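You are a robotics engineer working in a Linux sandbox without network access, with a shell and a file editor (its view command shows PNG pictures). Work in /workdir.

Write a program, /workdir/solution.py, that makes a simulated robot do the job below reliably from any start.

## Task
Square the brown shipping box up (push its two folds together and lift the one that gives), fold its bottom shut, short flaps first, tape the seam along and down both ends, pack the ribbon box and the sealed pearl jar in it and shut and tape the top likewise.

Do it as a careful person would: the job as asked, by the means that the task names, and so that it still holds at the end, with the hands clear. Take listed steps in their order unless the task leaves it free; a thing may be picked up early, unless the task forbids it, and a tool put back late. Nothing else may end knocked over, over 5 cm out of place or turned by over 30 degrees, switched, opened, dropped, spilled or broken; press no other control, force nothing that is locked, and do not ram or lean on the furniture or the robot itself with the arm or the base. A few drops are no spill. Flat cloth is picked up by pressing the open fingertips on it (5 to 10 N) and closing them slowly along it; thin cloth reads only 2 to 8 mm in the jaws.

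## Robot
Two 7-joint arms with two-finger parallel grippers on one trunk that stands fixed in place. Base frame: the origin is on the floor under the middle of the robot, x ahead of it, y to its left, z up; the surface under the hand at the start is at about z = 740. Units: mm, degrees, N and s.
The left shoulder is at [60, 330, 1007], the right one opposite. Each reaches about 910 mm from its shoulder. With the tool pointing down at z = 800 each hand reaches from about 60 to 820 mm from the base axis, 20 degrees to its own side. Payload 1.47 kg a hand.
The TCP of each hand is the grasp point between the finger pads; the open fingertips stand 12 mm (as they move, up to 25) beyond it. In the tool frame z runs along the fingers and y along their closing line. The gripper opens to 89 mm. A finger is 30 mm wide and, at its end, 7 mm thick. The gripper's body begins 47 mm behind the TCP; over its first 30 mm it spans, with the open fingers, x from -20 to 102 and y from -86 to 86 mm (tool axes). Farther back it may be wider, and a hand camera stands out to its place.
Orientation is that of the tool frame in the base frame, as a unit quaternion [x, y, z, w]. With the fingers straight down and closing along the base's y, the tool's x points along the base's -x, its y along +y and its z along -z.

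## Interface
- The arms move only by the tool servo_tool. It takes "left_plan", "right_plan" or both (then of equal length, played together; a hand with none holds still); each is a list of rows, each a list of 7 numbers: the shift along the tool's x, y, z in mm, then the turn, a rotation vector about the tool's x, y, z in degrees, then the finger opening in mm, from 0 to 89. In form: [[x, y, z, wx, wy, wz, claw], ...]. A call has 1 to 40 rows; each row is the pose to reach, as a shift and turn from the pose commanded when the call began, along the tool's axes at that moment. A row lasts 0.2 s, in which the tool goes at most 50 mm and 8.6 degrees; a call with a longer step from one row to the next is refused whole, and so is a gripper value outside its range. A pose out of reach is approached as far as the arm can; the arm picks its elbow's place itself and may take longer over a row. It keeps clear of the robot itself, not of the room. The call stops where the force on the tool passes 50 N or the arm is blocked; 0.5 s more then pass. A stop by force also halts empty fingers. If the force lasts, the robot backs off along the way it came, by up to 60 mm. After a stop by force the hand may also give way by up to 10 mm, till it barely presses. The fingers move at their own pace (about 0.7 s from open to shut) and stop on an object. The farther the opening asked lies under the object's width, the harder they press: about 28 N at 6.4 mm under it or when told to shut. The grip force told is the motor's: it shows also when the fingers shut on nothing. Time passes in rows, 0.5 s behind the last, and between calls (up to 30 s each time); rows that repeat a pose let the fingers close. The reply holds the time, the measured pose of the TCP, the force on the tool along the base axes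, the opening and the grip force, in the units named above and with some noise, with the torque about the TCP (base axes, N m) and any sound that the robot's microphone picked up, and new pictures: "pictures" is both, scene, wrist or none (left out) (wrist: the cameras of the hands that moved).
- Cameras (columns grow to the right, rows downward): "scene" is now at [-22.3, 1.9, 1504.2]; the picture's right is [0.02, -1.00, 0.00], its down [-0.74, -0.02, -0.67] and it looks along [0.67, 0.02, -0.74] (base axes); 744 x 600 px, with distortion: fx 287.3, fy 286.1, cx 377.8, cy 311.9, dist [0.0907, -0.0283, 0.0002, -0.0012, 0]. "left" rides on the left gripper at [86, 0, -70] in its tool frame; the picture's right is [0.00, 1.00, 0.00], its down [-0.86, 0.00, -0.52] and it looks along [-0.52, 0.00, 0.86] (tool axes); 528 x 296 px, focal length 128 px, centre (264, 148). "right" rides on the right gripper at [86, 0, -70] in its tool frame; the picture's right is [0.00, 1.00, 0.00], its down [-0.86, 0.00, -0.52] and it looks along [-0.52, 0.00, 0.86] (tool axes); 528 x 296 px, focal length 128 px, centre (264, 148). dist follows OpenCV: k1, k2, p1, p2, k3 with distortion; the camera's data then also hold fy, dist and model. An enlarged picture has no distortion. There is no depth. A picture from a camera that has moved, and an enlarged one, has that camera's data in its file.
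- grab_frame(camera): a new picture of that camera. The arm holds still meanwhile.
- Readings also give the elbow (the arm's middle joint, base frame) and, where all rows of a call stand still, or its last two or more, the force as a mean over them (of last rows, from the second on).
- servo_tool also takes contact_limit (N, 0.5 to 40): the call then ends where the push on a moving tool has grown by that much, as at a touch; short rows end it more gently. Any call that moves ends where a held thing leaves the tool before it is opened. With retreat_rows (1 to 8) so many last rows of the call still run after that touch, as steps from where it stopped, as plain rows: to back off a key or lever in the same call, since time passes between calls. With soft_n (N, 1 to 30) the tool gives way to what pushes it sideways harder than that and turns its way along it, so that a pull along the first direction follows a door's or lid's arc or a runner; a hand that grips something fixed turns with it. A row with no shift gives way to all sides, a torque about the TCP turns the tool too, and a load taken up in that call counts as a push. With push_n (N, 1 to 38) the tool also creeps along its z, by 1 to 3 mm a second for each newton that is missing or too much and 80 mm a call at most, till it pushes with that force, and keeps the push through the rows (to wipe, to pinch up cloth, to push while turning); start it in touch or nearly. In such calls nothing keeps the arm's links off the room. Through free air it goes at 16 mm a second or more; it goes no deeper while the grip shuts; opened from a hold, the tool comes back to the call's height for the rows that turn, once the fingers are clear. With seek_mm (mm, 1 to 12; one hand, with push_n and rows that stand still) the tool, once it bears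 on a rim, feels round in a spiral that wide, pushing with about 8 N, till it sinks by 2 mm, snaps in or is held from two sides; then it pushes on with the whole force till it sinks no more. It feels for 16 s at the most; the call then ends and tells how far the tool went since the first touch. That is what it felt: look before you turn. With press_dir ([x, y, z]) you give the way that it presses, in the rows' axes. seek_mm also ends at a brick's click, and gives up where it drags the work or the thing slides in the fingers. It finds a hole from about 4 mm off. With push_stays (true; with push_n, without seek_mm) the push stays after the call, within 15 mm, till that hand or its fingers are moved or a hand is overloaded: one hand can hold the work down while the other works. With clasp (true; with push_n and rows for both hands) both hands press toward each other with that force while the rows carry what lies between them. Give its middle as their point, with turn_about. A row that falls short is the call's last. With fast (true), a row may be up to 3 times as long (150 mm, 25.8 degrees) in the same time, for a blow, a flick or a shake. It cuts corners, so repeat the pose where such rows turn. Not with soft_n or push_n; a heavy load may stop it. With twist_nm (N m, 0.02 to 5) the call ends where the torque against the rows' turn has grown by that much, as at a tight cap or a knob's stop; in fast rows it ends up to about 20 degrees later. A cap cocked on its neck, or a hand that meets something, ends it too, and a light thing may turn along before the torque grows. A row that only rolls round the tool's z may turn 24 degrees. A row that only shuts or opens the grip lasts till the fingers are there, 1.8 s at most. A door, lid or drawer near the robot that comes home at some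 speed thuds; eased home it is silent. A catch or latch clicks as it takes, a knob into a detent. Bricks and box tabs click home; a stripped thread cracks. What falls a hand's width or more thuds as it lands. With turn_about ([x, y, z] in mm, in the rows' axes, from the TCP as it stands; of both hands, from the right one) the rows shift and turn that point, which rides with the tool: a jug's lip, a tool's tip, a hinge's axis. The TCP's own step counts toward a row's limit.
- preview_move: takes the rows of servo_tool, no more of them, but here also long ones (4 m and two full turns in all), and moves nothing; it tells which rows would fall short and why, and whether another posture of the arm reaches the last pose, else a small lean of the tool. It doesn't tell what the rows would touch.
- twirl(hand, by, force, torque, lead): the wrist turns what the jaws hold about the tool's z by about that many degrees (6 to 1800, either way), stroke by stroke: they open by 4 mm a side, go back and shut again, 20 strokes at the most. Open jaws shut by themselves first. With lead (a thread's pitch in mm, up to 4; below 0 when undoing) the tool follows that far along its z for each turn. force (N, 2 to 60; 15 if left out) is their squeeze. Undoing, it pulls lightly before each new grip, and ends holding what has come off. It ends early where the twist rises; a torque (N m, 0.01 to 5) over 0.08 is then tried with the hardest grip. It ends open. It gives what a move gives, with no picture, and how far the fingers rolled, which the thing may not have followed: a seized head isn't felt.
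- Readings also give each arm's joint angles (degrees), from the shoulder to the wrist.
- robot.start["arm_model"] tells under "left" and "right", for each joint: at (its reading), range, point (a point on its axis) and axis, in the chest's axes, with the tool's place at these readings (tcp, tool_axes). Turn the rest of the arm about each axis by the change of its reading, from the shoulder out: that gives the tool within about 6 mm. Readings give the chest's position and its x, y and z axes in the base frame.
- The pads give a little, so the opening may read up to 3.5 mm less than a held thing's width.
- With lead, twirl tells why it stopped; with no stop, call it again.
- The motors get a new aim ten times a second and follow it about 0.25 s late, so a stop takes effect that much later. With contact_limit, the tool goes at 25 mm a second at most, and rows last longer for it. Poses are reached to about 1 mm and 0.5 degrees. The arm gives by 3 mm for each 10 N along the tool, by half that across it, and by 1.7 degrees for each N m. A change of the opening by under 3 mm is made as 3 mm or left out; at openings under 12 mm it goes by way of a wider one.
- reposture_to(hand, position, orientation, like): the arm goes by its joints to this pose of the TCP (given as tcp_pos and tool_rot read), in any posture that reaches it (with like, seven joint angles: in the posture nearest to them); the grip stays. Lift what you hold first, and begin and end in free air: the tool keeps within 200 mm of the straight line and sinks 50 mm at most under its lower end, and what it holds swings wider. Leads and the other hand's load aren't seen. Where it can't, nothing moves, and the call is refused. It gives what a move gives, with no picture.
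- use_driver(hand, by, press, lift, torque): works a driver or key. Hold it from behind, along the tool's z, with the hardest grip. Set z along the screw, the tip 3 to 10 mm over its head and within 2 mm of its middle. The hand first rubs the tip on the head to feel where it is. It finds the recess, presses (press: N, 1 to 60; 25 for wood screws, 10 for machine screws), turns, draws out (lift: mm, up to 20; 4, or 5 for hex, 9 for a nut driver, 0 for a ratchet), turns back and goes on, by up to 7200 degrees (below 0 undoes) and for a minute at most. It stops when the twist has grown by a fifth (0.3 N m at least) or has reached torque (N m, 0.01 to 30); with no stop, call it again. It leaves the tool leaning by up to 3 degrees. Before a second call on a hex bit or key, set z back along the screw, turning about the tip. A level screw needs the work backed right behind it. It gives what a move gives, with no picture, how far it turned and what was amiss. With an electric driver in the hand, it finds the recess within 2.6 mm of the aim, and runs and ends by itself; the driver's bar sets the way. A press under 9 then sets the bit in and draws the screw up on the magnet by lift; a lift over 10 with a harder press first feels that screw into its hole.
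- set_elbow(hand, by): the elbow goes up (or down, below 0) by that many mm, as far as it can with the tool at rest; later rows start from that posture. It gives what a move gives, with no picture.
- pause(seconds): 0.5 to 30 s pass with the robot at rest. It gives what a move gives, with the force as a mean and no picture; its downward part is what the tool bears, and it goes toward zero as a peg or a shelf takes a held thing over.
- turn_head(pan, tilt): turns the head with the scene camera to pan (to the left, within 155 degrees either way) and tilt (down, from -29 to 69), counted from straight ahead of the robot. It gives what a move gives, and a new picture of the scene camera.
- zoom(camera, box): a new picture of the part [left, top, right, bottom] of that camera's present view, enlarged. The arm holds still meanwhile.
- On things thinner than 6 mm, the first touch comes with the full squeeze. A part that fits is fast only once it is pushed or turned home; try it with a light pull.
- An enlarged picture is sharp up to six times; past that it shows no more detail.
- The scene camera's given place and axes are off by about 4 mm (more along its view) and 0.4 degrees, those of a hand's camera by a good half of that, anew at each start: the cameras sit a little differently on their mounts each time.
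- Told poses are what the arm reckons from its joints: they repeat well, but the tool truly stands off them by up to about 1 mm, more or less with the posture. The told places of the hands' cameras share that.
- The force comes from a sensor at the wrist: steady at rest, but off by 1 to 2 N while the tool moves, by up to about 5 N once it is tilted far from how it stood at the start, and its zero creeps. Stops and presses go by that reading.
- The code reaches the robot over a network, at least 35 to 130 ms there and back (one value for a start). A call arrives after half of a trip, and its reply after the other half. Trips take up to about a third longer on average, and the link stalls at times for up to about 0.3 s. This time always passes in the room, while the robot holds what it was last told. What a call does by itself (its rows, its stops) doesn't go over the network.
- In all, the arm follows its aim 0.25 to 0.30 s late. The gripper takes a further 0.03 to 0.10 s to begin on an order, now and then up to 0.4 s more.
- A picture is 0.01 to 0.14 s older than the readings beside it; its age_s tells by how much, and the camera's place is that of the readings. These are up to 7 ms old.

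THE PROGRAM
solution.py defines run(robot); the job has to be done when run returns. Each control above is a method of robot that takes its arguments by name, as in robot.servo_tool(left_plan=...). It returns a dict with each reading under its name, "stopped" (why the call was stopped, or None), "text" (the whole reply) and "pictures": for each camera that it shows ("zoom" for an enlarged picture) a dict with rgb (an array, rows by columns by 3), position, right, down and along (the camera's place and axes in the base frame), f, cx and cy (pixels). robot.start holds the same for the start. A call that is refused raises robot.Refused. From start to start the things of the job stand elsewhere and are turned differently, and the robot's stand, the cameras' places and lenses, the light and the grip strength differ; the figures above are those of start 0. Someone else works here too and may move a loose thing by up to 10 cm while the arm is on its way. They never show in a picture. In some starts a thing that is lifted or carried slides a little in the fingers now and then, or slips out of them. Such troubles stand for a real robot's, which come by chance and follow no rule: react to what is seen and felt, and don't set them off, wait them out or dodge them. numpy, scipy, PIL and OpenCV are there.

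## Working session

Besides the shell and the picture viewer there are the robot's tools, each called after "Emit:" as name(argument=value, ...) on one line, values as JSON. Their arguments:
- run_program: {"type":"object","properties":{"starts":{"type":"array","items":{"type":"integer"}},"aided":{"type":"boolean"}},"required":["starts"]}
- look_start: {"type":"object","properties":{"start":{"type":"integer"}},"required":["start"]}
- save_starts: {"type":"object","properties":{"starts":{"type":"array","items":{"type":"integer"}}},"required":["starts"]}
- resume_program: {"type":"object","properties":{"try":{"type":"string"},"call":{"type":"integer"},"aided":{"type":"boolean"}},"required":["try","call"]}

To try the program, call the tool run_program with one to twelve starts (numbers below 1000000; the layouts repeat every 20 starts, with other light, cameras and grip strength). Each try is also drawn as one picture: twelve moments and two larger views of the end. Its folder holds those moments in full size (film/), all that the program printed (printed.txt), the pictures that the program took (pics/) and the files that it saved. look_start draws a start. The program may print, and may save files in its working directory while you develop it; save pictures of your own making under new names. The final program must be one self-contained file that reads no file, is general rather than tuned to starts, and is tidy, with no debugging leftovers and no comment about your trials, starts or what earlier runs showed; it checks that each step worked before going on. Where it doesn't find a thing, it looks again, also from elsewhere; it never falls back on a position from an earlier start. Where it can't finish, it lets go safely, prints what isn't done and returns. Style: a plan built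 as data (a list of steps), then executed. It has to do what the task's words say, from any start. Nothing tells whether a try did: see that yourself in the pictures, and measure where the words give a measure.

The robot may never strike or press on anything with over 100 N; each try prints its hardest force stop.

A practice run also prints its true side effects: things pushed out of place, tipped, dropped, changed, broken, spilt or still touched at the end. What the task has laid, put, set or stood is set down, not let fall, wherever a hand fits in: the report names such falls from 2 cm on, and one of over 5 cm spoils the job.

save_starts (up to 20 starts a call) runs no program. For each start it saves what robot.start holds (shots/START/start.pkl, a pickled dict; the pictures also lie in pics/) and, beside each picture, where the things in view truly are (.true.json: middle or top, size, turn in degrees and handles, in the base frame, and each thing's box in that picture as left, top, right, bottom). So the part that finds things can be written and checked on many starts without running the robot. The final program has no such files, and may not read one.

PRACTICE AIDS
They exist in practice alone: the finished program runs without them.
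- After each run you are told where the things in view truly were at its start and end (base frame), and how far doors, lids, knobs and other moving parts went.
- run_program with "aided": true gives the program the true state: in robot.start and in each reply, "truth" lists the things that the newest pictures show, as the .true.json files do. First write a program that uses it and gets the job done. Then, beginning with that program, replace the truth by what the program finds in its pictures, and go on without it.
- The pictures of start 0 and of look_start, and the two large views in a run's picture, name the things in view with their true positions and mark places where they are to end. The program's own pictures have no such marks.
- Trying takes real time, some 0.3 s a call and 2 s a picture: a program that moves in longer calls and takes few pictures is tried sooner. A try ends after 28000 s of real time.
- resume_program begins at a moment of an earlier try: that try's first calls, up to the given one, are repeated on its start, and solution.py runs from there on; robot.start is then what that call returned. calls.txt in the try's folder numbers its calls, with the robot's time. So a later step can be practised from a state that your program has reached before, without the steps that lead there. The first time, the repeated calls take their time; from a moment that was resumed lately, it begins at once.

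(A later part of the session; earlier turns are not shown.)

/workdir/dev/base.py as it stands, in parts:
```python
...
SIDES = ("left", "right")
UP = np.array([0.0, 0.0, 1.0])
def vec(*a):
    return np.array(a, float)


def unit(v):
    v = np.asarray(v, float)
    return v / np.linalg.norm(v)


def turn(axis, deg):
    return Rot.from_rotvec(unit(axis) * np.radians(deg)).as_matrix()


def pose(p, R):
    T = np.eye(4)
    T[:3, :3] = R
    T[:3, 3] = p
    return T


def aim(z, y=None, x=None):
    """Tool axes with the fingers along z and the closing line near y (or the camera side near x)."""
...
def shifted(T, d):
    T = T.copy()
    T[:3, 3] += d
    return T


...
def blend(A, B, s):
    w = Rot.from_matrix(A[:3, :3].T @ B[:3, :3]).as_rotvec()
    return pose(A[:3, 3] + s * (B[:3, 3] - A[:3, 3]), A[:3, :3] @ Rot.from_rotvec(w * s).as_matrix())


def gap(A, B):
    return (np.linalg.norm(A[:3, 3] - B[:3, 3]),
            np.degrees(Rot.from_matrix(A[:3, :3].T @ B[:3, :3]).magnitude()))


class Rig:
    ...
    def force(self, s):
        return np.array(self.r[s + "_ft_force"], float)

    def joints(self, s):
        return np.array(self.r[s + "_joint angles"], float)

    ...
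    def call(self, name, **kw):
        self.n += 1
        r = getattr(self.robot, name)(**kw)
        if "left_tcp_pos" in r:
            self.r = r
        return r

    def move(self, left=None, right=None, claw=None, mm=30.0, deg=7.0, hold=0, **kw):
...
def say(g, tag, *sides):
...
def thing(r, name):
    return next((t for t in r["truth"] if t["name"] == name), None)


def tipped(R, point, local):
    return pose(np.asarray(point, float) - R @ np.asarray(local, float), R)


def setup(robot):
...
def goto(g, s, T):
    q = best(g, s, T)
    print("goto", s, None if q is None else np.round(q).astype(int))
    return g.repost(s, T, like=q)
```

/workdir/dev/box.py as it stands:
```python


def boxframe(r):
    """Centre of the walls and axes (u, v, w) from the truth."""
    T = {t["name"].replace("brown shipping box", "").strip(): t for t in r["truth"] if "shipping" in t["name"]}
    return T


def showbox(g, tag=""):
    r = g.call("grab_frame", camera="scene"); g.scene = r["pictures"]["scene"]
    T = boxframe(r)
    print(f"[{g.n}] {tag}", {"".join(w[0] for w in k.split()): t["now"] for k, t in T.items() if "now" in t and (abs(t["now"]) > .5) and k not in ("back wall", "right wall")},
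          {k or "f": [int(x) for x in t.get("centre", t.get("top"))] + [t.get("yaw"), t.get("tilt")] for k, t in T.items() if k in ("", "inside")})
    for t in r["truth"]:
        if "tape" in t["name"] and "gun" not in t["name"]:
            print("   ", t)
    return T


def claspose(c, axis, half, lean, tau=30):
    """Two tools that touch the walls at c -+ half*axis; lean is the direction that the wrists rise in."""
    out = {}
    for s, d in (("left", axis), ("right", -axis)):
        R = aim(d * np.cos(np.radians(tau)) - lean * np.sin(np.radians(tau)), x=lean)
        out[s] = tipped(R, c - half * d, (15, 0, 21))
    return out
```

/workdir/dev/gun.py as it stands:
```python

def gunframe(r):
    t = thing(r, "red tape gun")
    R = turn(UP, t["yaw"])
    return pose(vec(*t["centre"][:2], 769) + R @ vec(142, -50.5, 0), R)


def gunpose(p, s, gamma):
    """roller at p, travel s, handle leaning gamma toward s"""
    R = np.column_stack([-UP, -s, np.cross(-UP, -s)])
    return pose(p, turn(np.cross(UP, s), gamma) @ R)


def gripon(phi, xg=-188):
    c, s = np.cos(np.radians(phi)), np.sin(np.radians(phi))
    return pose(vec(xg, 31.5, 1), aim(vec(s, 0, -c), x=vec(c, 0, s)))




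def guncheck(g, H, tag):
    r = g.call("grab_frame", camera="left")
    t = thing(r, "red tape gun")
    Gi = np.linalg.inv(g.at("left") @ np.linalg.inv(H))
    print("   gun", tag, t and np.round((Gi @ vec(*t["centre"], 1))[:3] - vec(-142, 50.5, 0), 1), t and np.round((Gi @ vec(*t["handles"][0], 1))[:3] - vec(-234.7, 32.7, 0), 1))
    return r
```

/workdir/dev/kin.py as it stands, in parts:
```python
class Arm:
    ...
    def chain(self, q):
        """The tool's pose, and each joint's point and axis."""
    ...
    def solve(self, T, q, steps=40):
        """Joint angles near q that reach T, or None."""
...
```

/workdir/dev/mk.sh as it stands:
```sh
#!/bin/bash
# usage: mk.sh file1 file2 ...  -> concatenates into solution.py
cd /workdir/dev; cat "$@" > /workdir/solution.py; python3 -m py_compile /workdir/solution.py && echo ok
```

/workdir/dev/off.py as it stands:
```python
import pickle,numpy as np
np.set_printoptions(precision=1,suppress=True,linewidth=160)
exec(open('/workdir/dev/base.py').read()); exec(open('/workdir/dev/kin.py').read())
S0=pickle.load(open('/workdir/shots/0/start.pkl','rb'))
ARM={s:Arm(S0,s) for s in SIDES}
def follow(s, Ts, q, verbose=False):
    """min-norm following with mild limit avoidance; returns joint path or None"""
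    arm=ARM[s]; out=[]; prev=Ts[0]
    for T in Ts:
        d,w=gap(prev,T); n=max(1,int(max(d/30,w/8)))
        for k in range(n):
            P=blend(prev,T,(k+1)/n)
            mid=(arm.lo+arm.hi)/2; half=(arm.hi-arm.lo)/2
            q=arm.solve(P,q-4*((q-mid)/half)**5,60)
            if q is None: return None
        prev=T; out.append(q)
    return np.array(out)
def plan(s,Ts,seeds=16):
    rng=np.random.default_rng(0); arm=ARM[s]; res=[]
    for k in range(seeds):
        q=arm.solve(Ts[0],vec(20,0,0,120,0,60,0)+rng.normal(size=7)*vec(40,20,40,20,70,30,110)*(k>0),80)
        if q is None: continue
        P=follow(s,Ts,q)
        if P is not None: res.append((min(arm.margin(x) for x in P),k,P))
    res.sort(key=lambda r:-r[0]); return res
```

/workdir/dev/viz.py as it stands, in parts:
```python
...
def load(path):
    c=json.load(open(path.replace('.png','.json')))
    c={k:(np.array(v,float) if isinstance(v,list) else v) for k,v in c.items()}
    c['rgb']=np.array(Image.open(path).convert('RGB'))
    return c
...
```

Emit:
resume_program(try="018_start0", call=59, aided=true)

```text
start 0: the program ran to its end; ended at 151 s after 30 calls; force stops 0; side effects: none; picture: runs/019_start0/film.png
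truly, at the start (base frame, mm): ribbon box middle [693.0, -241.0, 764.0], turned -74.0 degrees; brown shipping box inside top [450.0, 205.0, 813.0], turned -107.0 degrees; sealed pearl jar middle [437.0, -292.0, 771.0], turned 25.0 degrees; red tape gun middle [521.0, 445.0, 769.0], turned 2.0 degrees; brown shipping box left wall middle [511.0, 218.0, 748.0], turned to 2.0 degrees (shut 90.0, open 0.0); upper foot middle [500.0, -615.0, 753.0], turned -2.0 degrees; swift spindle middle [465.0, -517.0, 790.0], turned 90.0 degrees; brown shipping box left bottom flap middle [423.0, 245.0, 748.0], turned to 0.0 degrees (shut 90.0, open 0.0); brown shipping box left top flap middle [599.0, 190.0, 748.0], turned to 0.0 degrees (shut 90.0, open 0.0); bearing ring middle [525.0, -517.0, 768.0], turned 90.0 degrees; yarn peg middle [445.0, -465.0, 789.0], turned 90.0 degrees; yarn peg middle [495.0, -465.0, 789.0], turned 90.0 degrees; brown shipping box front bottom flap middle [410.0, 218.0, 742.0], turned to 0.0 degrees (shut 90.0, open 0.0); brown shipping box front top flap middle [594.0, 160.0, 742.0], turned to 0.0 degrees (shut 90.0, open 0.0); yarn peg middle [545.0, -465.0, 789.0], turned 90.0 degrees; bearing ring middle [585.0, -517.0, 768.0], turned 90.0 degrees
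truly, at the end (base frame, mm): brown shipping box middle [358.0, 120.0, 871.0], turned -92.0 degrees; ribbon box middle [693.0, -241.0, 764.0], turned -74.0 degrees; brown shipping box inside top [429.0, 117.0, 926.0], turned -92.0 degrees; sealed pearl jar middle [437.0, -292.0, 771.0], turned 25.0 degrees; brown shipping box left bottom flap middle [430.0, 183.0, 942.0], turned to 66.5 degrees (shut 90.0, open 0.0); brown shipping box right bottom flap middle [429.0, 46.0, 939.0], turned to 72.2 degrees (shut 90.0, open 0.0); brown shipping box front bottom flap middle [357.0, 120.0, 968.0], turned to -1.5 degrees (shut 90.0, open 0.0); brown shipping box back bottom flap middle [502.0, 108.0, 968.0], turned to -1.5 degrees (shut 90.0, open 0.0); brown shipping box right wall middle [426.0, 12.0, 871.0], turned to 87.2 degrees (shut 90.0, open 0.0); brown shipping box left wall middle [433.0, 216.0, 871.0], turned to 87.2 degrees (shut 90.0, open 0.0); brown shipping box back wall middle [501.0, 108.0, 871.0], turned to 92.8 degrees (shut 90.0, open 0.0); brown shipping box right top flap middle [426.0, 12.0, 779.0], turned to -0.0 degrees (shut 90.0, open 0.0); brown shipping box left top flap middle [433.0, 216.0, 779.0], turned to 0.0 degrees (shut 90.0, open 0.0); brown shipping box front top flap middle [358.0, 120.0, 775.0], turned to 1.0 degrees (shut 90.0, open 0.0); red tape gun middle [523.0, 449.0, 769.0], turned 1.0 degrees
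truly, parts that move: brown shipping box left wall turns from 90 (shut) to 0 (open) degrees: 2 at the start, 2 to 89.9 on the way, 87.2 at the end; brown shipping box left bottom flap turns from 90 (shut) to 0 (open) degrees: 0 at the start, 0 to 126.4 on the way, 66.5 at the end; brown shipping box left top flap turns from 90 (shut) to 0 (open) degrees: 0 at the start, 0 to 0 on the way, 0 at the end; brown shipping box front bottom flap turns from 90 (shut) to 0 (open) degrees: 0 at the start, -1.7 to 0 on the way, -1.5 at the end; brown shipping box front top flap turns from 90 (shut) to 0 (open) degrees: 0 at the start, 0 to 1.6 on the way, 1 at the end; brown shipping box right wall turns from 90 (shut) to 0 (open) degrees: 89.9 at the start, 85.9 to 89.9 on the way, 87.2 at the end; brown shipping box right bottom flap turns from 90 (shut) to 0 (open) degrees: -0 at the start, -0 to 136.6 on the way, 72.2 at the end; brown shipping box right top flap turns from 90 (shut) to 0 (open) degrees: -0 at the start, -0 to -0 on the way, -0 at the end
10 None [-2.71  0.5   3.08 -0.1 ]
[2]  {'rbf': 9.2, 'lbf': 9.6, 'lw': 87.9, 'ftf': 0.9} {'f': [359, 114, 874, -92.0, 90], 'inside': [431, 112, 928, -92.0, None]}
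[4]   free {'rbf': 1.3, 'lbf': 1.4, 'lw': 87.3, 'ftf': 0.9} {'f': [359, 114, 871, -91.0, 90], 'inside': [431, 112, 926, -91.0, None]}
30 None [-3.3   0.8   4.09  0.  ]
[6]  {'rbf': 22.2, 'lbf': 33.4, 'lw': 87.2, 'ftf': 0.9} {'f': [360, 122, 871, -91.0, 90], 'inside': [432, 120, 926, -91.0, None]}
[8]   free {'lbf': 14.2, 'rbf': 8.1, 'lw': 85.9, 'ftf': 0.9} {'f': [360, 122, 871, -91.0, 90], 'inside': [431, 120, 926, -91.0, None]}
60 None [-0.38  2.7   2.26  2.4 ]
[10]  {'rbf': 51.6, 'lbf': 60.9, 'fbf': -1.4, 'lw': 86.3, 'ftf': 1.3} {'f': [358, 128, 871, -92.0, 90], 'inside': [430, 126, 926, -92.0, None]}
[12]   free {'lbf': 29.3, 'rbf': 24.1, 'fbf': -1.4, 'lw': 85.9, 'ftf': 1.5} {'f': [359, 129, 871, -92.0, 90], 'inside': [431, 127, 926, -92.0, None]}
90 None [-2.74  6.3   2.9   5.2 ]
[14]  {'rbf': 82.6, 'lbf': 83.3, 'fbf': -1.7, 'bbf': -1.5, 'lw': 87.1, 'ftf': 1.3} {'f': [359, 123, 871, -92.0, 90], 'inside': [431, 121, 926, -92.0, None]}
[16]   free {'lbf': 42.3, 'rbf': 41.8, 'fbf': -1.5, 'bbf': -1.5, 'lw': 86.9, 'ftf': 1.6} {'f': [358, 123, 871, -92.0, 90], 'inside': [430, 121, 926, -92.0, None]}
115 None [0.05 3.4  0.68 4.5 ]
[18]  {'rbf': 113.0, 'lbf': 107.9, 'fbf': -1.5, 'lw': 87.3, 'bbf': -1.5, 'ftf': 1.2} {'f': [358, 122, 871, -92.0, 90], 'inside': [430, 119, 926, -92.0, None]}
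[20]   free {'rbf': 59.0, 'lbf': 56.0, 'fbf': -1.5, 'bbf': -1.5, 'lw': 87.2, 'ftf': 1.4} {'f': [358, 122, 871, -92.0, 90], 'inside': [430, 119, 926, -92.0, None]}
135 None [ 0.98  3.6  -1.23  3.3 ]
[22]  {'rbf': 136.6, 'lbf': 126.4, 'lw': 87.3, 'fbf': -1.5, 'bbf': -1.5, 'ftf': 1.2} {'f': [358, 122, 871, -92.0, 90], 'inside': [430, 119, 926, -92.0, None]}
110 [ 0.4  1.3 -0.   2.1]
[24]  {'rbf': 109.6, 'lbf': 105.4, 'fbf': -1.5, 'bbf': -1.5, 'lw': 87.1, 'ftf': 1.1} {'f': [358, 120, 871, -92.0, 90], 'inside': [429, 118, 926, -92.0, None]}
[26]   free {'rbf': 73.0, 'lbf': 74.1, 'bbf': -1.5, 'fbf': -1.5, 'lw': 87.2, 'ftf': 1.0} {'f': [358, 120, 871, -92.0, 90], 'inside': [429, 117, 926, -92.0, None]}
[29]  {'lbf': 66.5, 'rbf': 72.2, 'fbf': -1.5, 'bbf': -1.5, 'lw': 87.2, 'ftf': 1.0} {'f': [358, 120, 871, -92.0, 90], 'inside': [429, 117, 926, -92.0, None]}
```

```bash
cd /workdir; cp $(ls runs/019_start0/pics/*zoom.png | tail -1) pics/m.png
```

```text
(no output)
```

View /workdir/pics/m.png

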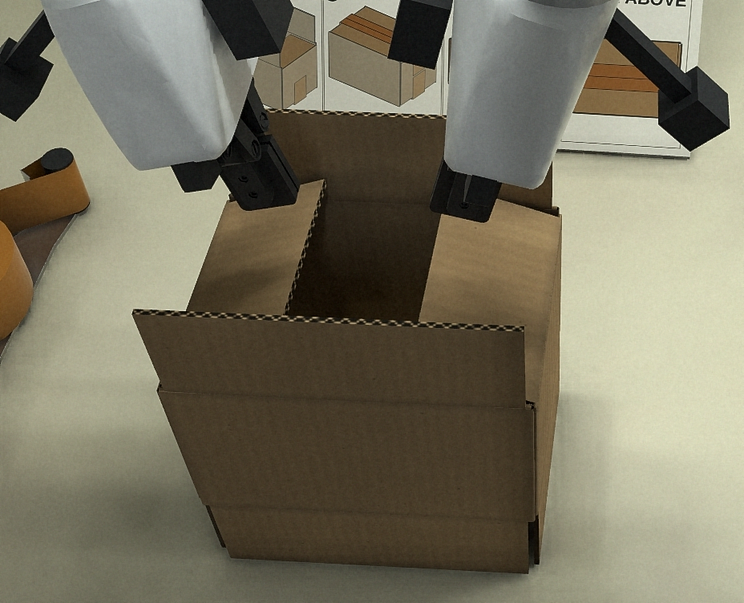

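```bash
cd /workdir
cd dev; cat > steps.py <<'E'


X, Y = np.eye(3)[:2]
TABLE = 740.0


def cs(deg):
    return np.cos(np.radians(deg)), np.sin(np.radians(deg))


def both(g, ways, **kw):
    ways = [ways] if isinstance(ways, dict) else ways
    return g.move(left=[w["left"] for w in ways], right=[w["right"] for w in ways], **kw)


def square(g, O, u):
    v = np.cross(UP, u)
    A, B = O - 100 * u, O + 100 * u
    C = B + 140 * u

    def finger(d, tilt, p):
        c, s = cs(tilt)
        R = aim(-UP * c + d * s, x=v)
        return tipped(R, p, (0, np.sign(R[:, 1] @ d) * 6, 24.4))

    def edge(s, d):
        T = g.at(s)
        return (T @ vec(0, np.sign(T[:3, 1] @ d) * 6, 24.4, 1))[:3]

    L = lambda d, h: finger(u, 15, A + d * u + h * UP)
    Rt = lambda d, h: finger(-u, 30, C - d * u + h * UP)
    goto(g, "left", L(-15, 140)); goto(g, "right", Rt(-15, 140))
    g.move(left=L(-15, 14), right=Rt(-15, 16), claw={"left": 0, "right": 0}, hold=2)
    g.move(left=L(-15, -5), mm=1, contact_limit=2); g.move(right=Rt(-15, -5), mm=1, contact_limit=2)
    zl, zr = edge("left", u)[2] - 740 + .3, edge("right", -u)[2] - 740 + 3
    g.move(left=L(-15, zl), right=Rt(-15, zr), mm=2)
    for dl, dr, h in [(3, 3, 1), (4, 7, 20), (10, 19, 28)]:
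        g.move(left=L(dl, zl), right=Rt(dr, zr + h), mm=2, hold=2)

    def grip(th, psi, tl, tr):
        (c, s), (c2, s2) = cs(psi), cs(th - psi)
        return {"left": finger(u, tl, B + 200 * (-u * c + UP * s) + 3.5 * UP), "right": finger(-u, tr, B + 140 * (u * c2 + UP * s2) + 4 * UP)}

    def level(th):
        c, s = cs(th)
        return np.degrees(np.arctan2(140 * s, 200 + 140 * c))

    key = lambda th: grip(th, level(th) * min(1, (th - 30) / 40), *(vec(15, 30) + vec(40, 25) * np.clip((th - 40) / 60, 0, 1)))
    both(g, [grip(35, 2, 15, 30)] + [key(th) for th in np.arange(40, 139, 7)], mm=10, hold=2); say(g, "pinched"); showbox(g)
    both(g, [key(th) for th in (128, 120, 112)], mm=10)
    both(g, [grip(112 - 12 * k, level(112) + (92 - level(112)) * k, 55 - 10 * k, 55 - 8 * k) for k in np.linspace(0, 1, 8)], mm=10, hold=2); say(g, "laid"); showbox(g)
    g.move(left=shifted(g.cmd["left"], -45 * u + 10 * UP), right=shifted(g.cmd["right"], 30 * u), mm=5, hold=2); showbox(g)
    g.move(left=shifted(g.cmd["left"], 40 * UP), right=shifted(g.cmd["right"], 20 * u + 130 * UP))
    return B + 70 * u + 104 * UP


def roll(g, c, axis, goal, way, grip_at=(0, 0, 0)):
    """Clasp the long walls about c, turn a quarter (way = +1: the top goes away from the robot) and set the middle down at goal."""
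    ahead = np.cross(axis, -UP) * -1 if False else np.cross(UP, axis)
    lean = unit(UP - way * ahead)
    P = lambda half: claspose(c + np.asarray(grip_at, float), axis, half, lean)
    both(g, P(115), claw={"left": 50, "right": 50}); say(g, "near")
    both(g, P(80), mm=6, hold=2)
    for half in (74, 71, 68, 66, 64):
        both(g, P(half), mm=2, hold=2)
        press = (g.force("right") - g.force("left")) @ axis / 2
        print(half, press)
        if press > 4: break
    base = dict(g.cmd)
    yaw = np.degrees(np.arctan2(-axis[0], -axis[1]))
    def at(p, k, y):
        M = pose(p, turn(UP, yaw * y) @ turn(-axis, 90 * way * k)) @ pose(-c, np.eye(3))
        return {s: M @ base[s] for s in SIDES}
    top = vec(*goal[:2], 740 + 180)
    both(g, [at(vec(*c[:2], c[2] + 25), 0, 0)] + [at(top, k, 1) for k in np.linspace(.1, .9, 9)] + [at(goal + 20 * UP, 1, 1)], mm=15, deg=5); say(g, "rolled"); showbox(g)
    both(g, at(goal - 10 * UP, 1, 1), mm=2, contact_limit=2); say(g, "down")
    g.move(left=shifted(g.cmd["left"], 30 * Y), right=shifted(g.cmd["right"], -30 * Y), mm=5)
    g.move(left=shifted(g.cmd["left"], 30 * Y + 60 * UP), right=shifted(g.cmd["right"], -30 * Y + 60 * UP))
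    showbox(g)


def short_flaps(g, c, u):
    """c: the middle between the two hinges; u points away from the robot."""
    w = np.cross(UP, u)
    def P(ang, rad, width, tilt=10):
        out = {}
        k, s_ = cs(ang)
        for s, d, side in (("left", -u, w), ("right", u, -w)):
            R = aim(-UP * cs(tilt)[0] - side * cs(tilt)[1], x=-side)
            e, n = d * s_ + UP * k, -d * k + UP * s_
            corners = [R @ vec(x, np.sign(R[:, 1] @ d) * (width / 2 + y), z) for x in (-15, 15) for y, z in ((0, 23.5), (6, 23.5), (12, 15.5))]
            low = min(corners, key=lambda p: p @ n)
            T = pose(c - 102 * d + rad * e + 1.8 * n - low, R)
            out[s] = shifted(T, -w * ((T[:3, 3] - c) @ w) - 15 * side)
        return out
    first = P(-15, 50, 60)
    both(g, {s: shifted(first[s], 60 * UP) for s in SIDES}, claw={"left": 60, "right": 60}); say(g, "over")
    arc = [P(a, np.interp(a, (0, 90), (50, 44)), 60) for a in range(-15, 136, 10)]
    both(g, arc[:8], mm=8); say(g, "55"); showbox(g)
    both(g, arc[8:], mm=8, hold=1); say(g, "135"); showbox(g)
    pinch = [(a, 44 * cs(180 - a)[1] + gap_) for a, gap_ in ((145, 16), (155, 8), (161, 4))]
    for a, width in pinch:
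        both(g, P(a, 44, width), claw={"left": width, "right": width}, mm=4, hold=3); say(g, a); showbox(g)
    for a, width in pinch[1::-1] + [(135, 60)]:
        both(g, P(a, 44, width), claw={"left": width, "right": width}, mm=4, hold=1)
    both(g, arc[:8:-1], mm=8)
    both(g, {s: shifted(g.cmd[s], 100 * UP) for s in SIDES}); showbox(g)


def long_flaps(g, c, u):
    w = np.cross(UP, u)
    def P(ang, rad=50, tilt=40):
        out = {}
        k, s_ = cs(ang)
        for s, d in (("left", -w), ("right", w)):
            R = aim(-UP * cs(tilt)[0] + d * cs(tilt)[1], x=u)
            e, n = d * s_ + UP * k, -d * k + UP * s_
            low = min((R @ vec(0, y, 24.4) for y in (-6, 6)), key=lambda p: p @ n)
            out[s] = pose(c - 72 * d + rad * e + 1.8 * n - low, R)
        return out
    first = P(-20)
    both(g, {s: shifted(first[s], 70 * UP) for s in SIDES}, claw={"left": 0, "right": 0}); say(g, "over")
    prev = -20
    for ang in (20, 50, 80, 92, 96):
        both(g, [P(a) for a in np.linspace(prev, ang, 5)], mm=8, hold=2); prev = ang
        print(ang, g.force("left"), g.force("right")); showbox(g)
    both(g, [P(a) for a in range(90, 20, -10)], mm=10)
    both(g, {s: shifted(g.cmd[s], 60 * UP) for s in SIDES}); showbox(g)
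E
cat > e14.py <<'E'

def run(robot):
    g = setup(robot)
    t = thing(robot.start, "brown shipping box inside")
    u = vec(*cs(t["yaw"]), 0)
    O = vec(*t["top"][:2], 740) + 55 * np.cross(UP, u)
    c = square(g, O, u)
    T = showbox(g)
    walls = [np.array(T[k]["centre"]) for k in ("left wall", "right wall") if k in T]
    print(c, walls)
    if len(walls) == 2: c = sum(walls) / 2
    roll(g, c, u, vec(400, 80, 871), 1)
E
./mk.sh base.py kin.py box.py gun.py steps.py e14.py
```

```text
ok
```

Emit:
run_program(starts=[0], aided=true)

```text
start 0: the program ran to its end; ended at 63 s after 27 calls; force stops 1, the hardest at 67 N; side effects: none; picture: runs/020_start0/film.png
truly, at the start (base frame, mm): ribbon box middle [693.0, -241.0, 764.0], turned -74.0 degrees; brown shipping box inside top [450.0, 205.0, 813.0], turned -107.0 degrees; sealed pearl jar middle [437.0, -292.0, 771.0], turned 25.0 degrees; red tape gun middle [521.0, 445.0, 769.0], turned 2.0 degrees; brown shipping box left wall middle [511.0, 218.0, 748.0], turned to 2.0 degrees (shut 90.0, open 0.0); upper foot middle [500.0, -615.0, 753.0], turned -2.0 degrees; swift spindle middle [465.0, -517.0, 790.0], turned 90.0 degrees; brown shipping box left bottom flap middle [423.0, 245.0, 748.0], turned to 0.0 degrees (shut 90.0, open 0.0); brown shipping box left top flap middle [599.0, 190.0, 748.0], turned to 0.0 degrees (shut 90.0, open 0.0); bearing ring middle [525.0, -517.0, 768.0], turned 90.0 degrees; yarn peg middle [445.0, -465.0, 789.0], turned 90.0 degrees; yarn peg middle [495.0, -465.0, 789.0], turned 90.0 degrees; brown shipping box front bottom flap middle [410.0, 218.0, 742.0], turned to 0.0 degrees (shut 90.0, open 0.0); brown shipping box front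 top flap middle [594.0, 160.0, 742.0], turned to 0.0 degrees (shut 90.0, open 0.0); yarn peg middle [545.0, -465.0, 789.0], turned 90.0 degrees; bearing ring middle [585.0, -517.0, 768.0], turned 90.0 degrees
truly, at the end (base frame, mm): brown shipping box middle [471.0, 122.0, 841.0], turned -107.0 degrees; ribbon box middle [693.0, -241.0, 764.0], turned -74.0 degrees; brown shipping box inside top [398.0, 71.0, 855.0], turned -107.0 degrees; sealed pearl jar middle [437.0, -292.0, 771.0], turned 25.0 degrees; brown shipping box back wall middle [429.0, -15.0, 842.0], turned to 101.3 degrees (shut 90.0, open 0.0); brown shipping box left wall middle [456.0, 72.0, 942.0], turned to 78.7 degrees (shut 90.0, open 0.0); brown shipping box back top flap middle [521.0, -43.0, 842.0], turned to 0.0 degrees (shut 90.0, open 0.0); brown shipping box front bottom flap middle [379.0, 151.0, 841.0], turned to 0.0 degrees (shut 90.0, open 0.0); brown shipping box left bottom flap middle [367.0, 100.0, 942.0], turned to 0.0 degrees (shut 90.0, open 0.0); brown shipping box back bottom flap middle [337.0, 13.0, 842.0], turned to 0.0 degrees (shut 90.0, open 0.0); brown shipping box front top flap middle [563.0, 94.0, 841.0], turned to -0.0 degrees (shut 90.0, open 0.0); brown shipping box left top flap middle [544.0, 45.0, 942.0], turned to 0.0 degrees (shut 90.0, open 0.0); brown shipping box right wall middle [444.0, 35.0, 742.0], turned to 78.7 degrees (shut 90.0, open 0.0); brown shipping box right bottom flap middle [356.0, 62.0, 742.0], turned to 0.1 degrees (shut 90.0, open 0.0); red tape gun middle [521.0, 445.0, 769.0], turned 2.0 degrees; leaflet middle [839.0, 103.0, 873.0], turned -94.0 degrees
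truly, parts that move: brown shipping box left wall turns from 90 (shut) to 0 (open) degrees: 2 at the start, 2 to 135 on the way, 78.7 at the end; brown shipping box left bottom flap turns from 90 (shut) to 0 (open) degrees: 0 at the start, 0 to 0 on the way, 0 at the end; brown shipping box left top flap turns from 90 (shut) to 0 (open) degrees: 0 at the start, 0 to 0 on the way, 0 at the end; brown shipping box front bottom flap turns from 90 (shut) to 0 (open) degrees: 0 at the start, 0 to 0 on the way, 0 at the end; brown shipping box front top flap turns from 90 (shut) to 0 (open) degrees: 0 at the start, 0 to 0 on the way, -0 at the end; brown shipping box back wall turns from 90 (shut) to 0 (open) degrees: 178 at the start, 45 to 178 on the way, 101.3 at the end; brown shipping box right wall turns from 90 (shut) to 0 (open) degrees: 2 at the start, 2 to 135 on the way, 78.7 at the end; brown shipping box right top flap turns from 90 (shut) to 0 (open) degrees: -0 at the start, -0 to 0.1 on the way, 0.1 at the end
[ 2.5  5.1 -0.1] F=[3.7, 8.4, -0.9] M=[0.04, 0.03, -0.14] w=0.0 gf=22.6 q=[-21  24  10 108  43  82 -47]
    right p=[469.1, 74.7, 891.9] dcmd=[-0.  -4.8 -0.9] F=[-3.0, -10.1, 0.8] M=[0.03, -0.01, 0.05] w=0.0 gf=22.3 q=[ 34  12   7 127 108  26 -41]
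[11]  {'lw': 135.0} {'f': [496, 168, 812, -107.0, 45], 'inside': [429, 136, 863, -107.0, None]}
[13] laid t=39.6 stop=None
    left p=[477.3, 105.3, 958.8] dcmd=[-0.3 -1.9  2.4] F=[0.6, 0.1, 6.0] M=[-0.08, 0.13, -0.05] w=0.0 gf=22.3 q=[ -8   5  18 120  47  70 -30]
    right p=[425.9, -60.9, 775.4] dcmd=[-0.5 -0.6 -0.3] F=[-0.2, -1.7, -0.4] M=[0.07, -0.01, 0.01] w=0.0 gf=22.5 q=[ 26  14   1 143 112  34 -61]
[14]  {'lw': 101.4} {'f': [472, 92, 843, 73.0, 93], 'inside': [399, 40, 839, 73.0, None]}
[16]  {'lw': 78.7} {'f': [479, 116, 841, -107.0, 79], 'inside': [407, 65, 855, -107.0, None]}
[18]  {'lw': 78.7} {'f': [479, 116, 841, -107.0, 79], 'inside': [407, 65, 855, -107.0, None]}
[452.89357178  26.34774773 844.        ] [array([464.,  66., 942.]), array([453.,  29., 742.])]
[19] near t=48.1 stop=stopped in row 10 (left hand): the force on the tool passed its limit 
    left p=[502.4, 173.2, 951.6] dcmd=[0. 0. 0.] F=[1.4, 0.9, 0.0] M=[-0.03, 0.12, -0.14] w=54.7 gf=0.1 q=[-86  41  94 134  15  41 -71]
    right p=[415.1, -99.5, 876.4] dcmd=[0. 0. 0.] F=[1.0, -0.5, -0.7] M=[0.13, 0.02, 0.13] w=49.7 gf=0.0 q=[  23  -12    8  155  123   22 -117]
    stops so far: 1, the hardest at 67 N
74 6.681336955070453
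[22] rolled t=57.8 stop=stopped in row 4 (right hand): the held thing left the tool; the comma
    left p=[478.7, 147.5, 873.3] dcmd=[0. 0. 0.] F=[1.8, 0.8, -0.5] M=[0.03, 0.08, -0.12] w=49.7 gf=0.1 q=[ -84   79   78  144  -19   22 -130]
    right p=[426.1, -47.6, 872.6] dcmd=[0. 0. 0.] F=[-0.1, -3.1, 1.3] M=[0.11, 0.02, 0.16] w=49.7 gf=0.1 q=[ -50  -64   94  162  158   75 -160]
    stops so far: 1, the hardest at 67 N
[23]  {'lw': 81.4} {'f': [472, 115, 851, -104.0, 85], 'inside': [402, 60, 858, -104.0, None]}
[24] down t=59.5 stop=stopped in row 5 (left hand): the force on the tool changed by as much
    left p=[473.0, 150.6, 872.5] dcmd=[0. 0. 0.] F=[1.4, 1.6, -0.4] M=[0.08, 0.04, -0.15] w=49.7 gf=0.4 q=[ -84   76   78  144  -16   24 -124]
    right p=[423.3, -45.0, 871.5] dcmd=[0. 0. 0.] F=[-0.7, -3.4, 0.9] M=[0.15, -0.01, 0.16] w=49.2 gf=0.4 q=[ -52  -62   90  160  149   77 -154]
    stops so far: 1, the hardest at 67 N
[27]  {'lw': 78.7} {'f': [471, 122, 841, -107.0, 79], 'inside': [398, 71, 855, -107.0, None]}
```

```bash
cd /workdir; cut -c1-200 runs/020_start0/printed.txt | head -22
```

```text
goto left [ -6  10   3 116  16  61 -29]
goto right [ 28  -9   3 146  47  28   9]
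[10] pinched t=32.1 stop=None
    left p=[524.6, 257.7, 892.2] dcmd=[ 2.5  5.1 -0.1] F=[3.7, 8.4, -0.9] M=[0.04, 0.03, -0.14] w=0.0 gf=22.6 q=[-21  24  10 108  43  82 -47]
    right p=[469.1, 74.7, 891.9] dcmd=[-0.  -4.8 -0.9] F=[-3.0, -10.1, 0.8] M=[0.03, -0.01, 0.05] w=0.0 gf=22.3 q=[ 34  12   7 127 108  26 -41]
[11]  {'lw': 135.0} {'f': [496, 168, 812, -107.0, 45], 'inside': [429, 136, 863, -107.0, None]}
[13] laid t=39.6 stop=None
    left p=[477.3, 105.3, 958.8] dcmd=[-0.3 -1.9  2.4] F=[0.6, 0.1, 6.0] M=[-0.08, 0.13, -0.05] w=0.0 gf=22.3 q=[ -8   5  18 120  47  70 -30]
    right p=[425.9, -60.9, 775.4] dcmd=[-0.5 -0.6 -0.3] F=[-0.2, -1.7, -0.4] M=[0.07, -0.01, 0.01] w=0.0 gf=22.5 q=[ 26  14   1 143 112  34 -61]
[14]  {'lw': 101.4} {'f': [472, 92, 843, 73.0, 93], 'inside': [399, 40, 839, 73.0, None]}
[16]  {'lw': 78.7} {'f': [479, 116, 841, -107.0, 79], 'inside': [407, 65, 855, -107.0, None]}
[18]  {'lw': 78.7} {'f': [479, 116, 841, -107.0, 79], 'inside': [407, 65, 855, -107.0, None]}
[452.89357178  26.34774773 844.        ] [array([464.,  66., 942.]), array([453.,  29., 742.])]
[19] near t=48.1 stop=stopped in row 10 (left hand): the force on the tool passed its limit 
    left p=[502.4, 173.2, 951.6] dcmd=[0. 0. 0.] F=[1.4, 0.9, 0.0] M=[-0.03, 0.12, -0.14] w=54.7 gf=0.1 q=[-86  41  94 134  15  41 -71]
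    right p=[415.1, -99.5, 876.4] dcmd=[0. 0. 0.] F=[1.0, -0.5, -0.7] M=[0.13, 0.02, 0.13] w=49.7 gf=0.0 q=[  23  -12    8  155  123   22 -117]
    stops so far: 1, the hardest at 67 N
74 6.681336955070453
[22] rolled t=57.8 stop=stopped in row 4 (right hand): the held thing left the tool; the comma
    left p=[478.7, 147.5, 873.3] dcmd=[0. 0. 0.] F=[1.8, 0.8, -0.5] M=[0.03, 0.08, -0.12] w=49.7 gf=0.1 q=[ -84   79   78  144  -19   22 -130]
    right p=[426.1, -47.6, 872.6] dcmd=[0. 0. 0.] F=[-0.1, -3.1, 1.3] M=[0.11, 0.02, 0.16] w=49.7 gf=0.1 q=[ -50  -64   94  162  158   75 -160]
    stops so far: 1, the hardest at 67 N
```

```bash
cd /workdir/dev; cat > e15.py <<'E'

def run(robot):
    import pickle
    g = setup(robot)
    log = []
    def rec(tag):
        log.append((tag, {s: (g.at(s), g.joints(s)) for s in SIDES}))
    def T(s, p, psi, tilt=0, toward=0):
        m = 1 if s == "left" else -1
        R = aim(-UP, x=vec(*cs(psi * m), 0))
        if tilt: R = turn(np.cross(-UP, vec(*cs(toward * m), 0)), tilt) @ R
        return pose(vec(p[0], p[1] * m, p[2]), R)
    for s in SIDES:
        goto(g, s, T(s, (420, 250, 1050), 0))
    rec("start")
    r = g.call("preview_move", left_plan=[[0, 0, 20, 0, 0, 30, 50]]); print(r["text"][:600], list(r))
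    keys = [((420, 150, 1000), 0, 40, -90), ((420, 150, 950), 0, 60, -90), ((420, 150, 950), 0, 80, -90), ((420, 200, 1050), 0, 0, 0), ((500, 150, 1050), -90, 10, -90),
            ((330, 150, 1050), -90, 10, -90), ((420, 250, 1050), 0, 0, 0), ((420, 250, 1050), 90, 0, 0), ((420, 400, 900), 0, 20, 0), ((420, 400, 950), 0, 60, 180), ((420, 250, 1050), 0, 0, 0)]
    for k in keys:
        W = {s: T(s, *k) for s in SIDES}
        a = dict(g.cmd)
        for f in (1 / 3, 2 / 3, 1):
            g.move(**{s: blend(a[s], W[s], f) for s in SIDES}, hold=1); rec(k)
    for i in range(3):
        g.move(**g.cmd, hold=15); rec("still")
    pickle.dump(log, open("log.pkl", "wb"))
    for t, d in log[::3]: print(np.round(d["left"][1]).astype(int))
E
./mk.sh base.py kin.py box.py gun.py steps.py e15.py
```

```text
ok
```

Emit:
run_program(starts=[0], aided=true)

```text
start 0: the program ran to its end; ended at 67 s after 39 calls; force stops 0; side effects: none; picture: runs/021_start0/film.png
truly, at the start (base frame, mm): ribbon box middle [693.0, -241.0, 764.0], turned -74.0 degrees; brown shipping box inside top [450.0, 205.0, 813.0], turned -107.0 degrees; sealed pearl jar middle [437.0, -292.0, 771.0], turned 25.0 degrees; red tape gun middle [521.0, 445.0, 769.0], turned 2.0 degrees; brown shipping box left wall middle [511.0, 218.0, 748.0], turned to 2.0 degrees (shut 90.0, open 0.0); upper foot middle [500.0, -615.0, 753.0], turned -2.0 degrees; swift spindle middle [465.0, -517.0, 790.0], turned 90.0 degrees; brown shipping box left bottom flap middle [423.0, 245.0, 748.0], turned to 0.0 degrees (shut 90.0, open 0.0); brown shipping box left top flap middle [599.0, 190.0, 748.0], turned to 0.0 degrees (shut 90.0, open 0.0); bearing ring middle [525.0, -517.0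, 768.0], turned 90.0 degrees; yarn peg middle [445.0, -465.0, 789.0], turned 90.0 degrees; yarn peg middle [495.0, -465.0, 789.0], turned 90.0 degrees; brown shipping box front bottom flap middle [410.0, 218.0, 742.0], turned to 0.0 degrees (shut 90.0, open 0.0); brown shipping box front top flap middle [594.0, 160.0, 742.0], turned to 0.0 degrees (shut 90.0, open 0.0); yarn peg middle [545.0, -465.0, 789.0], turned 90.0 degrees; bearing ring middle [585.0, -517.0, 768.0], turned 90.0 degrees
truly, at the end (base frame, mm): ribbon box middle [693.0, -241.0, 764.0], turned -74.0 degrees; brown shipping box inside top [450.0, 205.0, 813.0], turned -107.0 degrees; sealed pearl jar middle [437.0, -292.0, 771.0], turned 25.0 degrees; brown shipping box left bottom flap middle [423.0, 245.0, 748.0], turned to 0.0 degrees (shut 90.0, open 0.0); brown shipping box front bottom flap middle [410.0, 218.0, 742.0], turned to 0.0 degrees (shut 90.0, open 0.0); brown shipping box left wall middle [511.0, 218.0, 748.0], turned to 2.0 degrees (shut 90.0, open 0.0); yarn peg middle [445.0, -465.0, 789.0], turned 90.0 degrees; yarn peg middle [495.0, -465.0, 789.0], turned 90.0 degrees; brown shipping box back bottom flap middle [368.0, 84.0, 751.0], turned to 0.0 degrees (shut 90.0, open 0.0); brown shipping box left top flap middle [599.0, 190.0, 748.0], turned to 0.0 degrees (shut 90.0, open 0.0); yarn peg middle [545.0, -465.0, 789.0], turned 90.0 degrees; brown shipping box back wall middle [460.0, 56.0, 751.0], turned to 178.0 degrees (shut 90.0, open 0.0); brown shipping box front top flap middle [594.0, 160.0, 742.0], turned to 0.0 degrees (shut 90.0, open 0.0); red tape gun middle [521.0, 445.0, 769.0], turned 2.0 degrees; yarn peg middle [595.0, -465.0, 789.0], turned 90.0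 degrees; swift spindle middle [465.0, -517.0, 790.0], turned 90.0 degrees
truly, parts that move: brown shipping box left wall turns from 90 (shut) to 0 (open) degrees: 2 at the start, 2 to 2 on the way, 2 at the end; brown shipping box left bottom flap turns from 90 (shut) to 0 (open) degrees: 0 at the start, 0 to 0 on the way, 0 at the end; brown shipping box left top flap turns from 90 (shut) to 0 (open) degrees: 0 at the start, 0 to 0 on the way, 0 at the end; brown shipping box front bottom flap turns from 90 (shut) to 0 (open) degrees: 0 at the start, 0 to 0 on the way, 0 at the end; brown shipping box front top flap turns from 90 (shut) to 0 (open) degrees: 0 at the start, 0 to 0 on the way, 0 at the end; brown shipping box back bottom flap turns from 90 (shut) to 0 (open) degrees: 0 at the start, 0 to 0 on the way, 0 at the end; brown shipping box back wall turns from 90 (shut) to 0 (open) degrees: 178 at the start, 178 to 178 on the way, 178 at the end; brown shipping box right wall turns from 90 (shut) to 0 (open) degrees: 2 at the start, 2 to 2 on the way, 2 at the end
goto left [ 12 -22   0 125   0  77  12]
goto right [ 12 -22   0 125   0  77  12]
every row is in reach ['stopped', 'text', 'every row is in reach', 'truth', 'pictures']
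[ 12 -21   0 124   0  77  12]
[ 20 -20 -12 139  42  61 -12]
[ 22 -10 -23 144  65  67 -40]
[ 19   4 -28 143  78  88 -57]
[ 14 -19   5 123   2  76  18]
[ 22  -4  -4 109  10  72 -75]
[ 27 -35   1 136  10  74 -65]
[  1 -22   9 125   4  77   9]
[-14 -24  22 125   9  77  94]
[  0 -28 -14 162  -4  26 -10]
[  1  32 -10  86  -4 122 -11]
[ 12 -22   0 125   0  77  12]
[ 12 -22   0 125   0  77  12]
```

```bash
cd /workdir; cat > dev/fitik.py <<'E'
exec(open('/workdir/dev/off.py').read())
log=pickle.load(open('/workdir/runs/021_start0/log.pkl','rb'))
arm=ARM['left']
def jac(q):
    F,p,a=arm.chain(q); return np.vstack([np.cross(a,F[:3,3]-p).T/300,a.T])
def sim(rule):
    errs=[]
    q=log[0][1]['left'][1].copy()
    for (t0,d0),(t1,d1) in zip(log,log[1:]):
        A,B=d0['left'][0],d1['left'][0]
        d,w=gap(A,B); n=max(1,int(np.ceil(max(d/30,w/7))))*2
        for k in range(n):
            q=arm.solve(blend(A,B,(k+1)/n),rule(q),60)
        errs.append(np.abs(q-d1['left'][1]).max())
    return np.array(errs)
q0=log[0][1]['left'][1]
print('minnorm',sim(lambda q:q))
for g in (.02,.05,.1,.3): print('toward start',g,sim(lambda q:q+g*(q0-q)))
for t,d in log:
    q=d['left'][1]; N=np.linalg.svd(jac(q))[2][-1]; N*=np.sign(N[2])
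    print(q, N*10, round(float(N@(q-q0)),1))
E
python3 dev/fitik.py
```

```text
minnorm [0.1 0.3 0.3 0.4 0.5 0.5 0.7 0.9 1.  1.4 1.3 1.4 1.7 1.7 2.  2.1 0.1 0.1 0.2 0.2 0.3 0.4 0.4 0.6 0.6 0.5 0.6 0.4 0.3 0.1 0.1 0.2 0.3 0.3 0.3 0.3]
toward start 0.02 [0.1 0.2 0.2 0.2 0.1 0.2 0.5 0.9 1.4 2.7 2.4 1.8 1.1 0.8 0.8 0.7 2.3 1.3 1.1 3.1 4.6 5.7 6.7 7.5 7.1 6.  5.7 6.6 5.9 4.2 3.3 2.7 2.4 2.3 2.2 2.1]
toward start 0.05 [ 0.1  0.2  0.1  0.2  0.5  1.1  1.9  2.9  4.1  6.7  4.8  3.   1.2  0.5  0.8  0.8  1.6  0.4  5.1  7.7  9.1  9.8 10.4 10.7  9.2  6.9  5.7  5.7  3.9  1.2  0.5
  0.9  0.7  0.7  0.7  0.6]
toward start 0.1 [ 0.1  0.2  0.1  0.4  1.1  2.2  3.7  5.3  7.2  9.8  5.1  1.8  0.2  0.5  0.6  0.5  0.4  2.9  8.7 10.4 10.8 10.8 11.  11.1  9.   6.1  4.3  3.9  1.7  1.3  2.9
  2.5  1.5  1.3  1.1  0.9]
toward start 0.3 [ 0.1  0.2  0.3  0.7  1.6  3.3  5.6  8.  10.5  8.   1.   0.6  1.2  1.1  0.4  1.3  3.4  7.6 10.8 10.8 10.8 10.8 11.  11.1  8.4  5.4  3.4  2.5  0.5  1.9  2.7
  1.5  0.5  0.4  0.3  0.3]
[ 11.9 -21.3   0.5 124.3   0.2  77.1  12.3] [-7.3 -0.   6.1 -0.   2.3  0.  -2.1] 0.0
[ 13.9 -22.2  -3.5 129.2  12.5  70.8   6.6] [-7.2  0.2  6.1 -0.1  2.5  0.6 -2.2] 0.0
[ 16.7 -22.   -7.4 134.4  25.9  64.9  -1.1] [-7.1  0.4  6.1 -0.2  2.5  1.1 -2.1] -0.6
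[ 20.4 -19.9 -11.8 138.9  41.8  61.  -12.3] [-7.1  0.6  6.3 -0.3  2.2  1.6 -1.6] -3.6
[ 21.3 -17.8 -15.6 141.8  49.9  60.7 -21.6] [-7.1  0.7  6.4 -0.2  1.8  1.6 -1.3] -6.6
[ 21.9 -14.6 -19.1 143.4  57.3  62.8 -30.7] [-7.1  0.7  6.6 -0.2  1.3  1.5 -0.9] -10.7
[ 22.   -9.7 -22.7 144.2  64.6  67.1 -40.3] [-7.1  0.5  6.8 -0.1  0.8  1.1 -0.5] -16.2
[ 21.3  -6.2 -25.2 144.2  69.7  73.4 -46.5] [-7.1  0.4  6.9 -0.1  0.5  0.7 -0.2] -19.8
[ 20.2  -1.6 -27.2 143.8  73.9  80.7 -52.4] [-7.1  0.1  7.  -0.   0.1  0.2 -0. ] -24.0
[ 18.8   3.6 -28.4 143.2  77.7  88.5 -57.2] [-7.  -0.2  7.1  0.  -0.2 -0.5  0.1] -28.8
[ 19.8 -16.6 -20.1 142.4  54.3  65.8 -29.3] [-7.1  0.8  6.5 -0.2  1.5  1.7 -1.1] -8.1
[ 16.1 -22.3  -6.8 134.7  26.3  64.7  -1.3] [-7.1  0.4  6.1 -0.2  2.5  1.1 -2.1] 0.3
[ 13.5 -19.3   5.4 122.6   1.9  76.1  18.2] [-7.3 -0.2  6.2 -0.   2.1  0.1 -2. ] 1.0
[ 17.5 -15.3   1.7 119.8   3.2  72.4 -11.8] [-7.3 -0.1  6.4 -0.   1.8  0.1 -1.6] 1.0
[ 20.6 -10.2  -1.7 115.4   5.8  70.7 -43. ] [-7.3  0.   6.7 -0.   1.3  0.1 -1.1] -1.2
[ 22.   -3.9  -4.1 108.9   9.9  71.7 -74.9] [-7.2  0.   6.9 -0.   0.5  0.1 -0.4] -6.4
[ 22.9 -14.4  -2.3 119.7   9.4  70.9 -72.1] [-7.3  0.1  6.4 -0.1  1.8  0.3 -1.5] 4.2
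[ 25.9 -24.8  -2.  128.7   8.8  71.6 -68.4] [-7.2  0.1  5.9 -0.1  2.7  0.4 -2.5] 10.4
[ 26.9 -35.2   0.6 136.4   9.6  74.  -64.9] [-7.  -0.   5.3 -0.1  3.4  0.6 -3.3] 17.8
[ 17.7 -32.7   3.6 134.2   8.   74.1 -41.1] [-7.1 -0.2  5.4 -0.1  3.2  0.5 -3.1] 16.8
[  9.  -28.1   6.7 130.2   6.1  75.  -16.6] [-7.2 -0.4  5.7 -0.1  2.9  0.3 -2.8] 15.4
[  1.2 -22.1   9.4 124.8   3.7  76.7   9.1] [-7.3 -0.4  6.  -0.   2.4  0.2 -2.2] 14.7
[ -3.6 -22.4  13.5 124.8   5.1  76.9  37.7] [-7.3 -0.7  6.  -0.1  2.4  0.2 -2.3] 14.5
[ -8.7 -23.   17.4 124.8   7.   77.   65.9] [-7.2 -0.9  5.9 -0.1  2.5  0.3 -2.4] 14.0
[-13.8 -23.7  21.7 124.7   8.7  77.3  94.5] [-7.2 -1.1  5.8 -0.1  2.6  0.4 -2.5] 12.9
[ -9.7 -28.5  14.7 139.1   3.2  62.2  62.7] [-6.7 -0.8  5.8 -0.   3.4  0.2 -3. ] 9.1
[ -5.7 -30.9   4.1 152.7  -1.7  44.1  29.5] [-5.9 -0.2  5.8  0.   4.5 -0.1 -3.4] 6.3
[  0.3 -27.6 -14.1 161.6  -4.3  25.8  -9.9] [-4.8  0.5  5.6  0.1  5.5 -0.2 -3.9] 4.5
[  1.6 -11.5 -11.6 136.5  -3.5  61.2  -7.7] [-7.1  0.3  6.8  0.   1.5 -0.1 -1.3] 1.5
[  2.1   9.9 -10.8 110.5  -3.   92.6  -8.1] [-6.8 -0.2  7.2 -0.  -0.9  0.1  0.9] -3.7
[  1.3  32.2 -10.2  85.8  -4.1 121.6 -10.8] [-5.7 -0.5  7.5 -0.1 -1.8  0.2  2.8] -9.2
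[  5.6  12.5  -8.6 100.2  -0.3 107.2  -3.6] [-6.6 -0.2  7.3 -0.  -0.9  0.   1.2] -5.1
[  9.4  -5.8  -5.3 113.3   1.2  92.3   3.9] [-7.2  0.1  6.9 -0.   0.5  0.  -0.6] -1.5
[ 12.2 -21.9   0.3 124.8   0.2  76.7  12.4] [-7.3 -0.   6.  -0.   2.3  0.  -2.2] -0.4
[ 12.2 -21.8   0.3 124.8   0.2  76.7  12.4] [-7.3 -0.   6.1 -0.   2.3  0.  -2.2] -0.4
[ 12.2 -21.8   0.3 124.8   0.2  76.7  12.4] [-7.3 -0.   6.1 -0.   2.3  0.  -2.2] -0.4
[ 12.2 -21.8   0.3 124.8   0.2  76.7  12.4] [-7.3 -0.   6.1 -0.   2.3  0.  -2.2] -0.4
```

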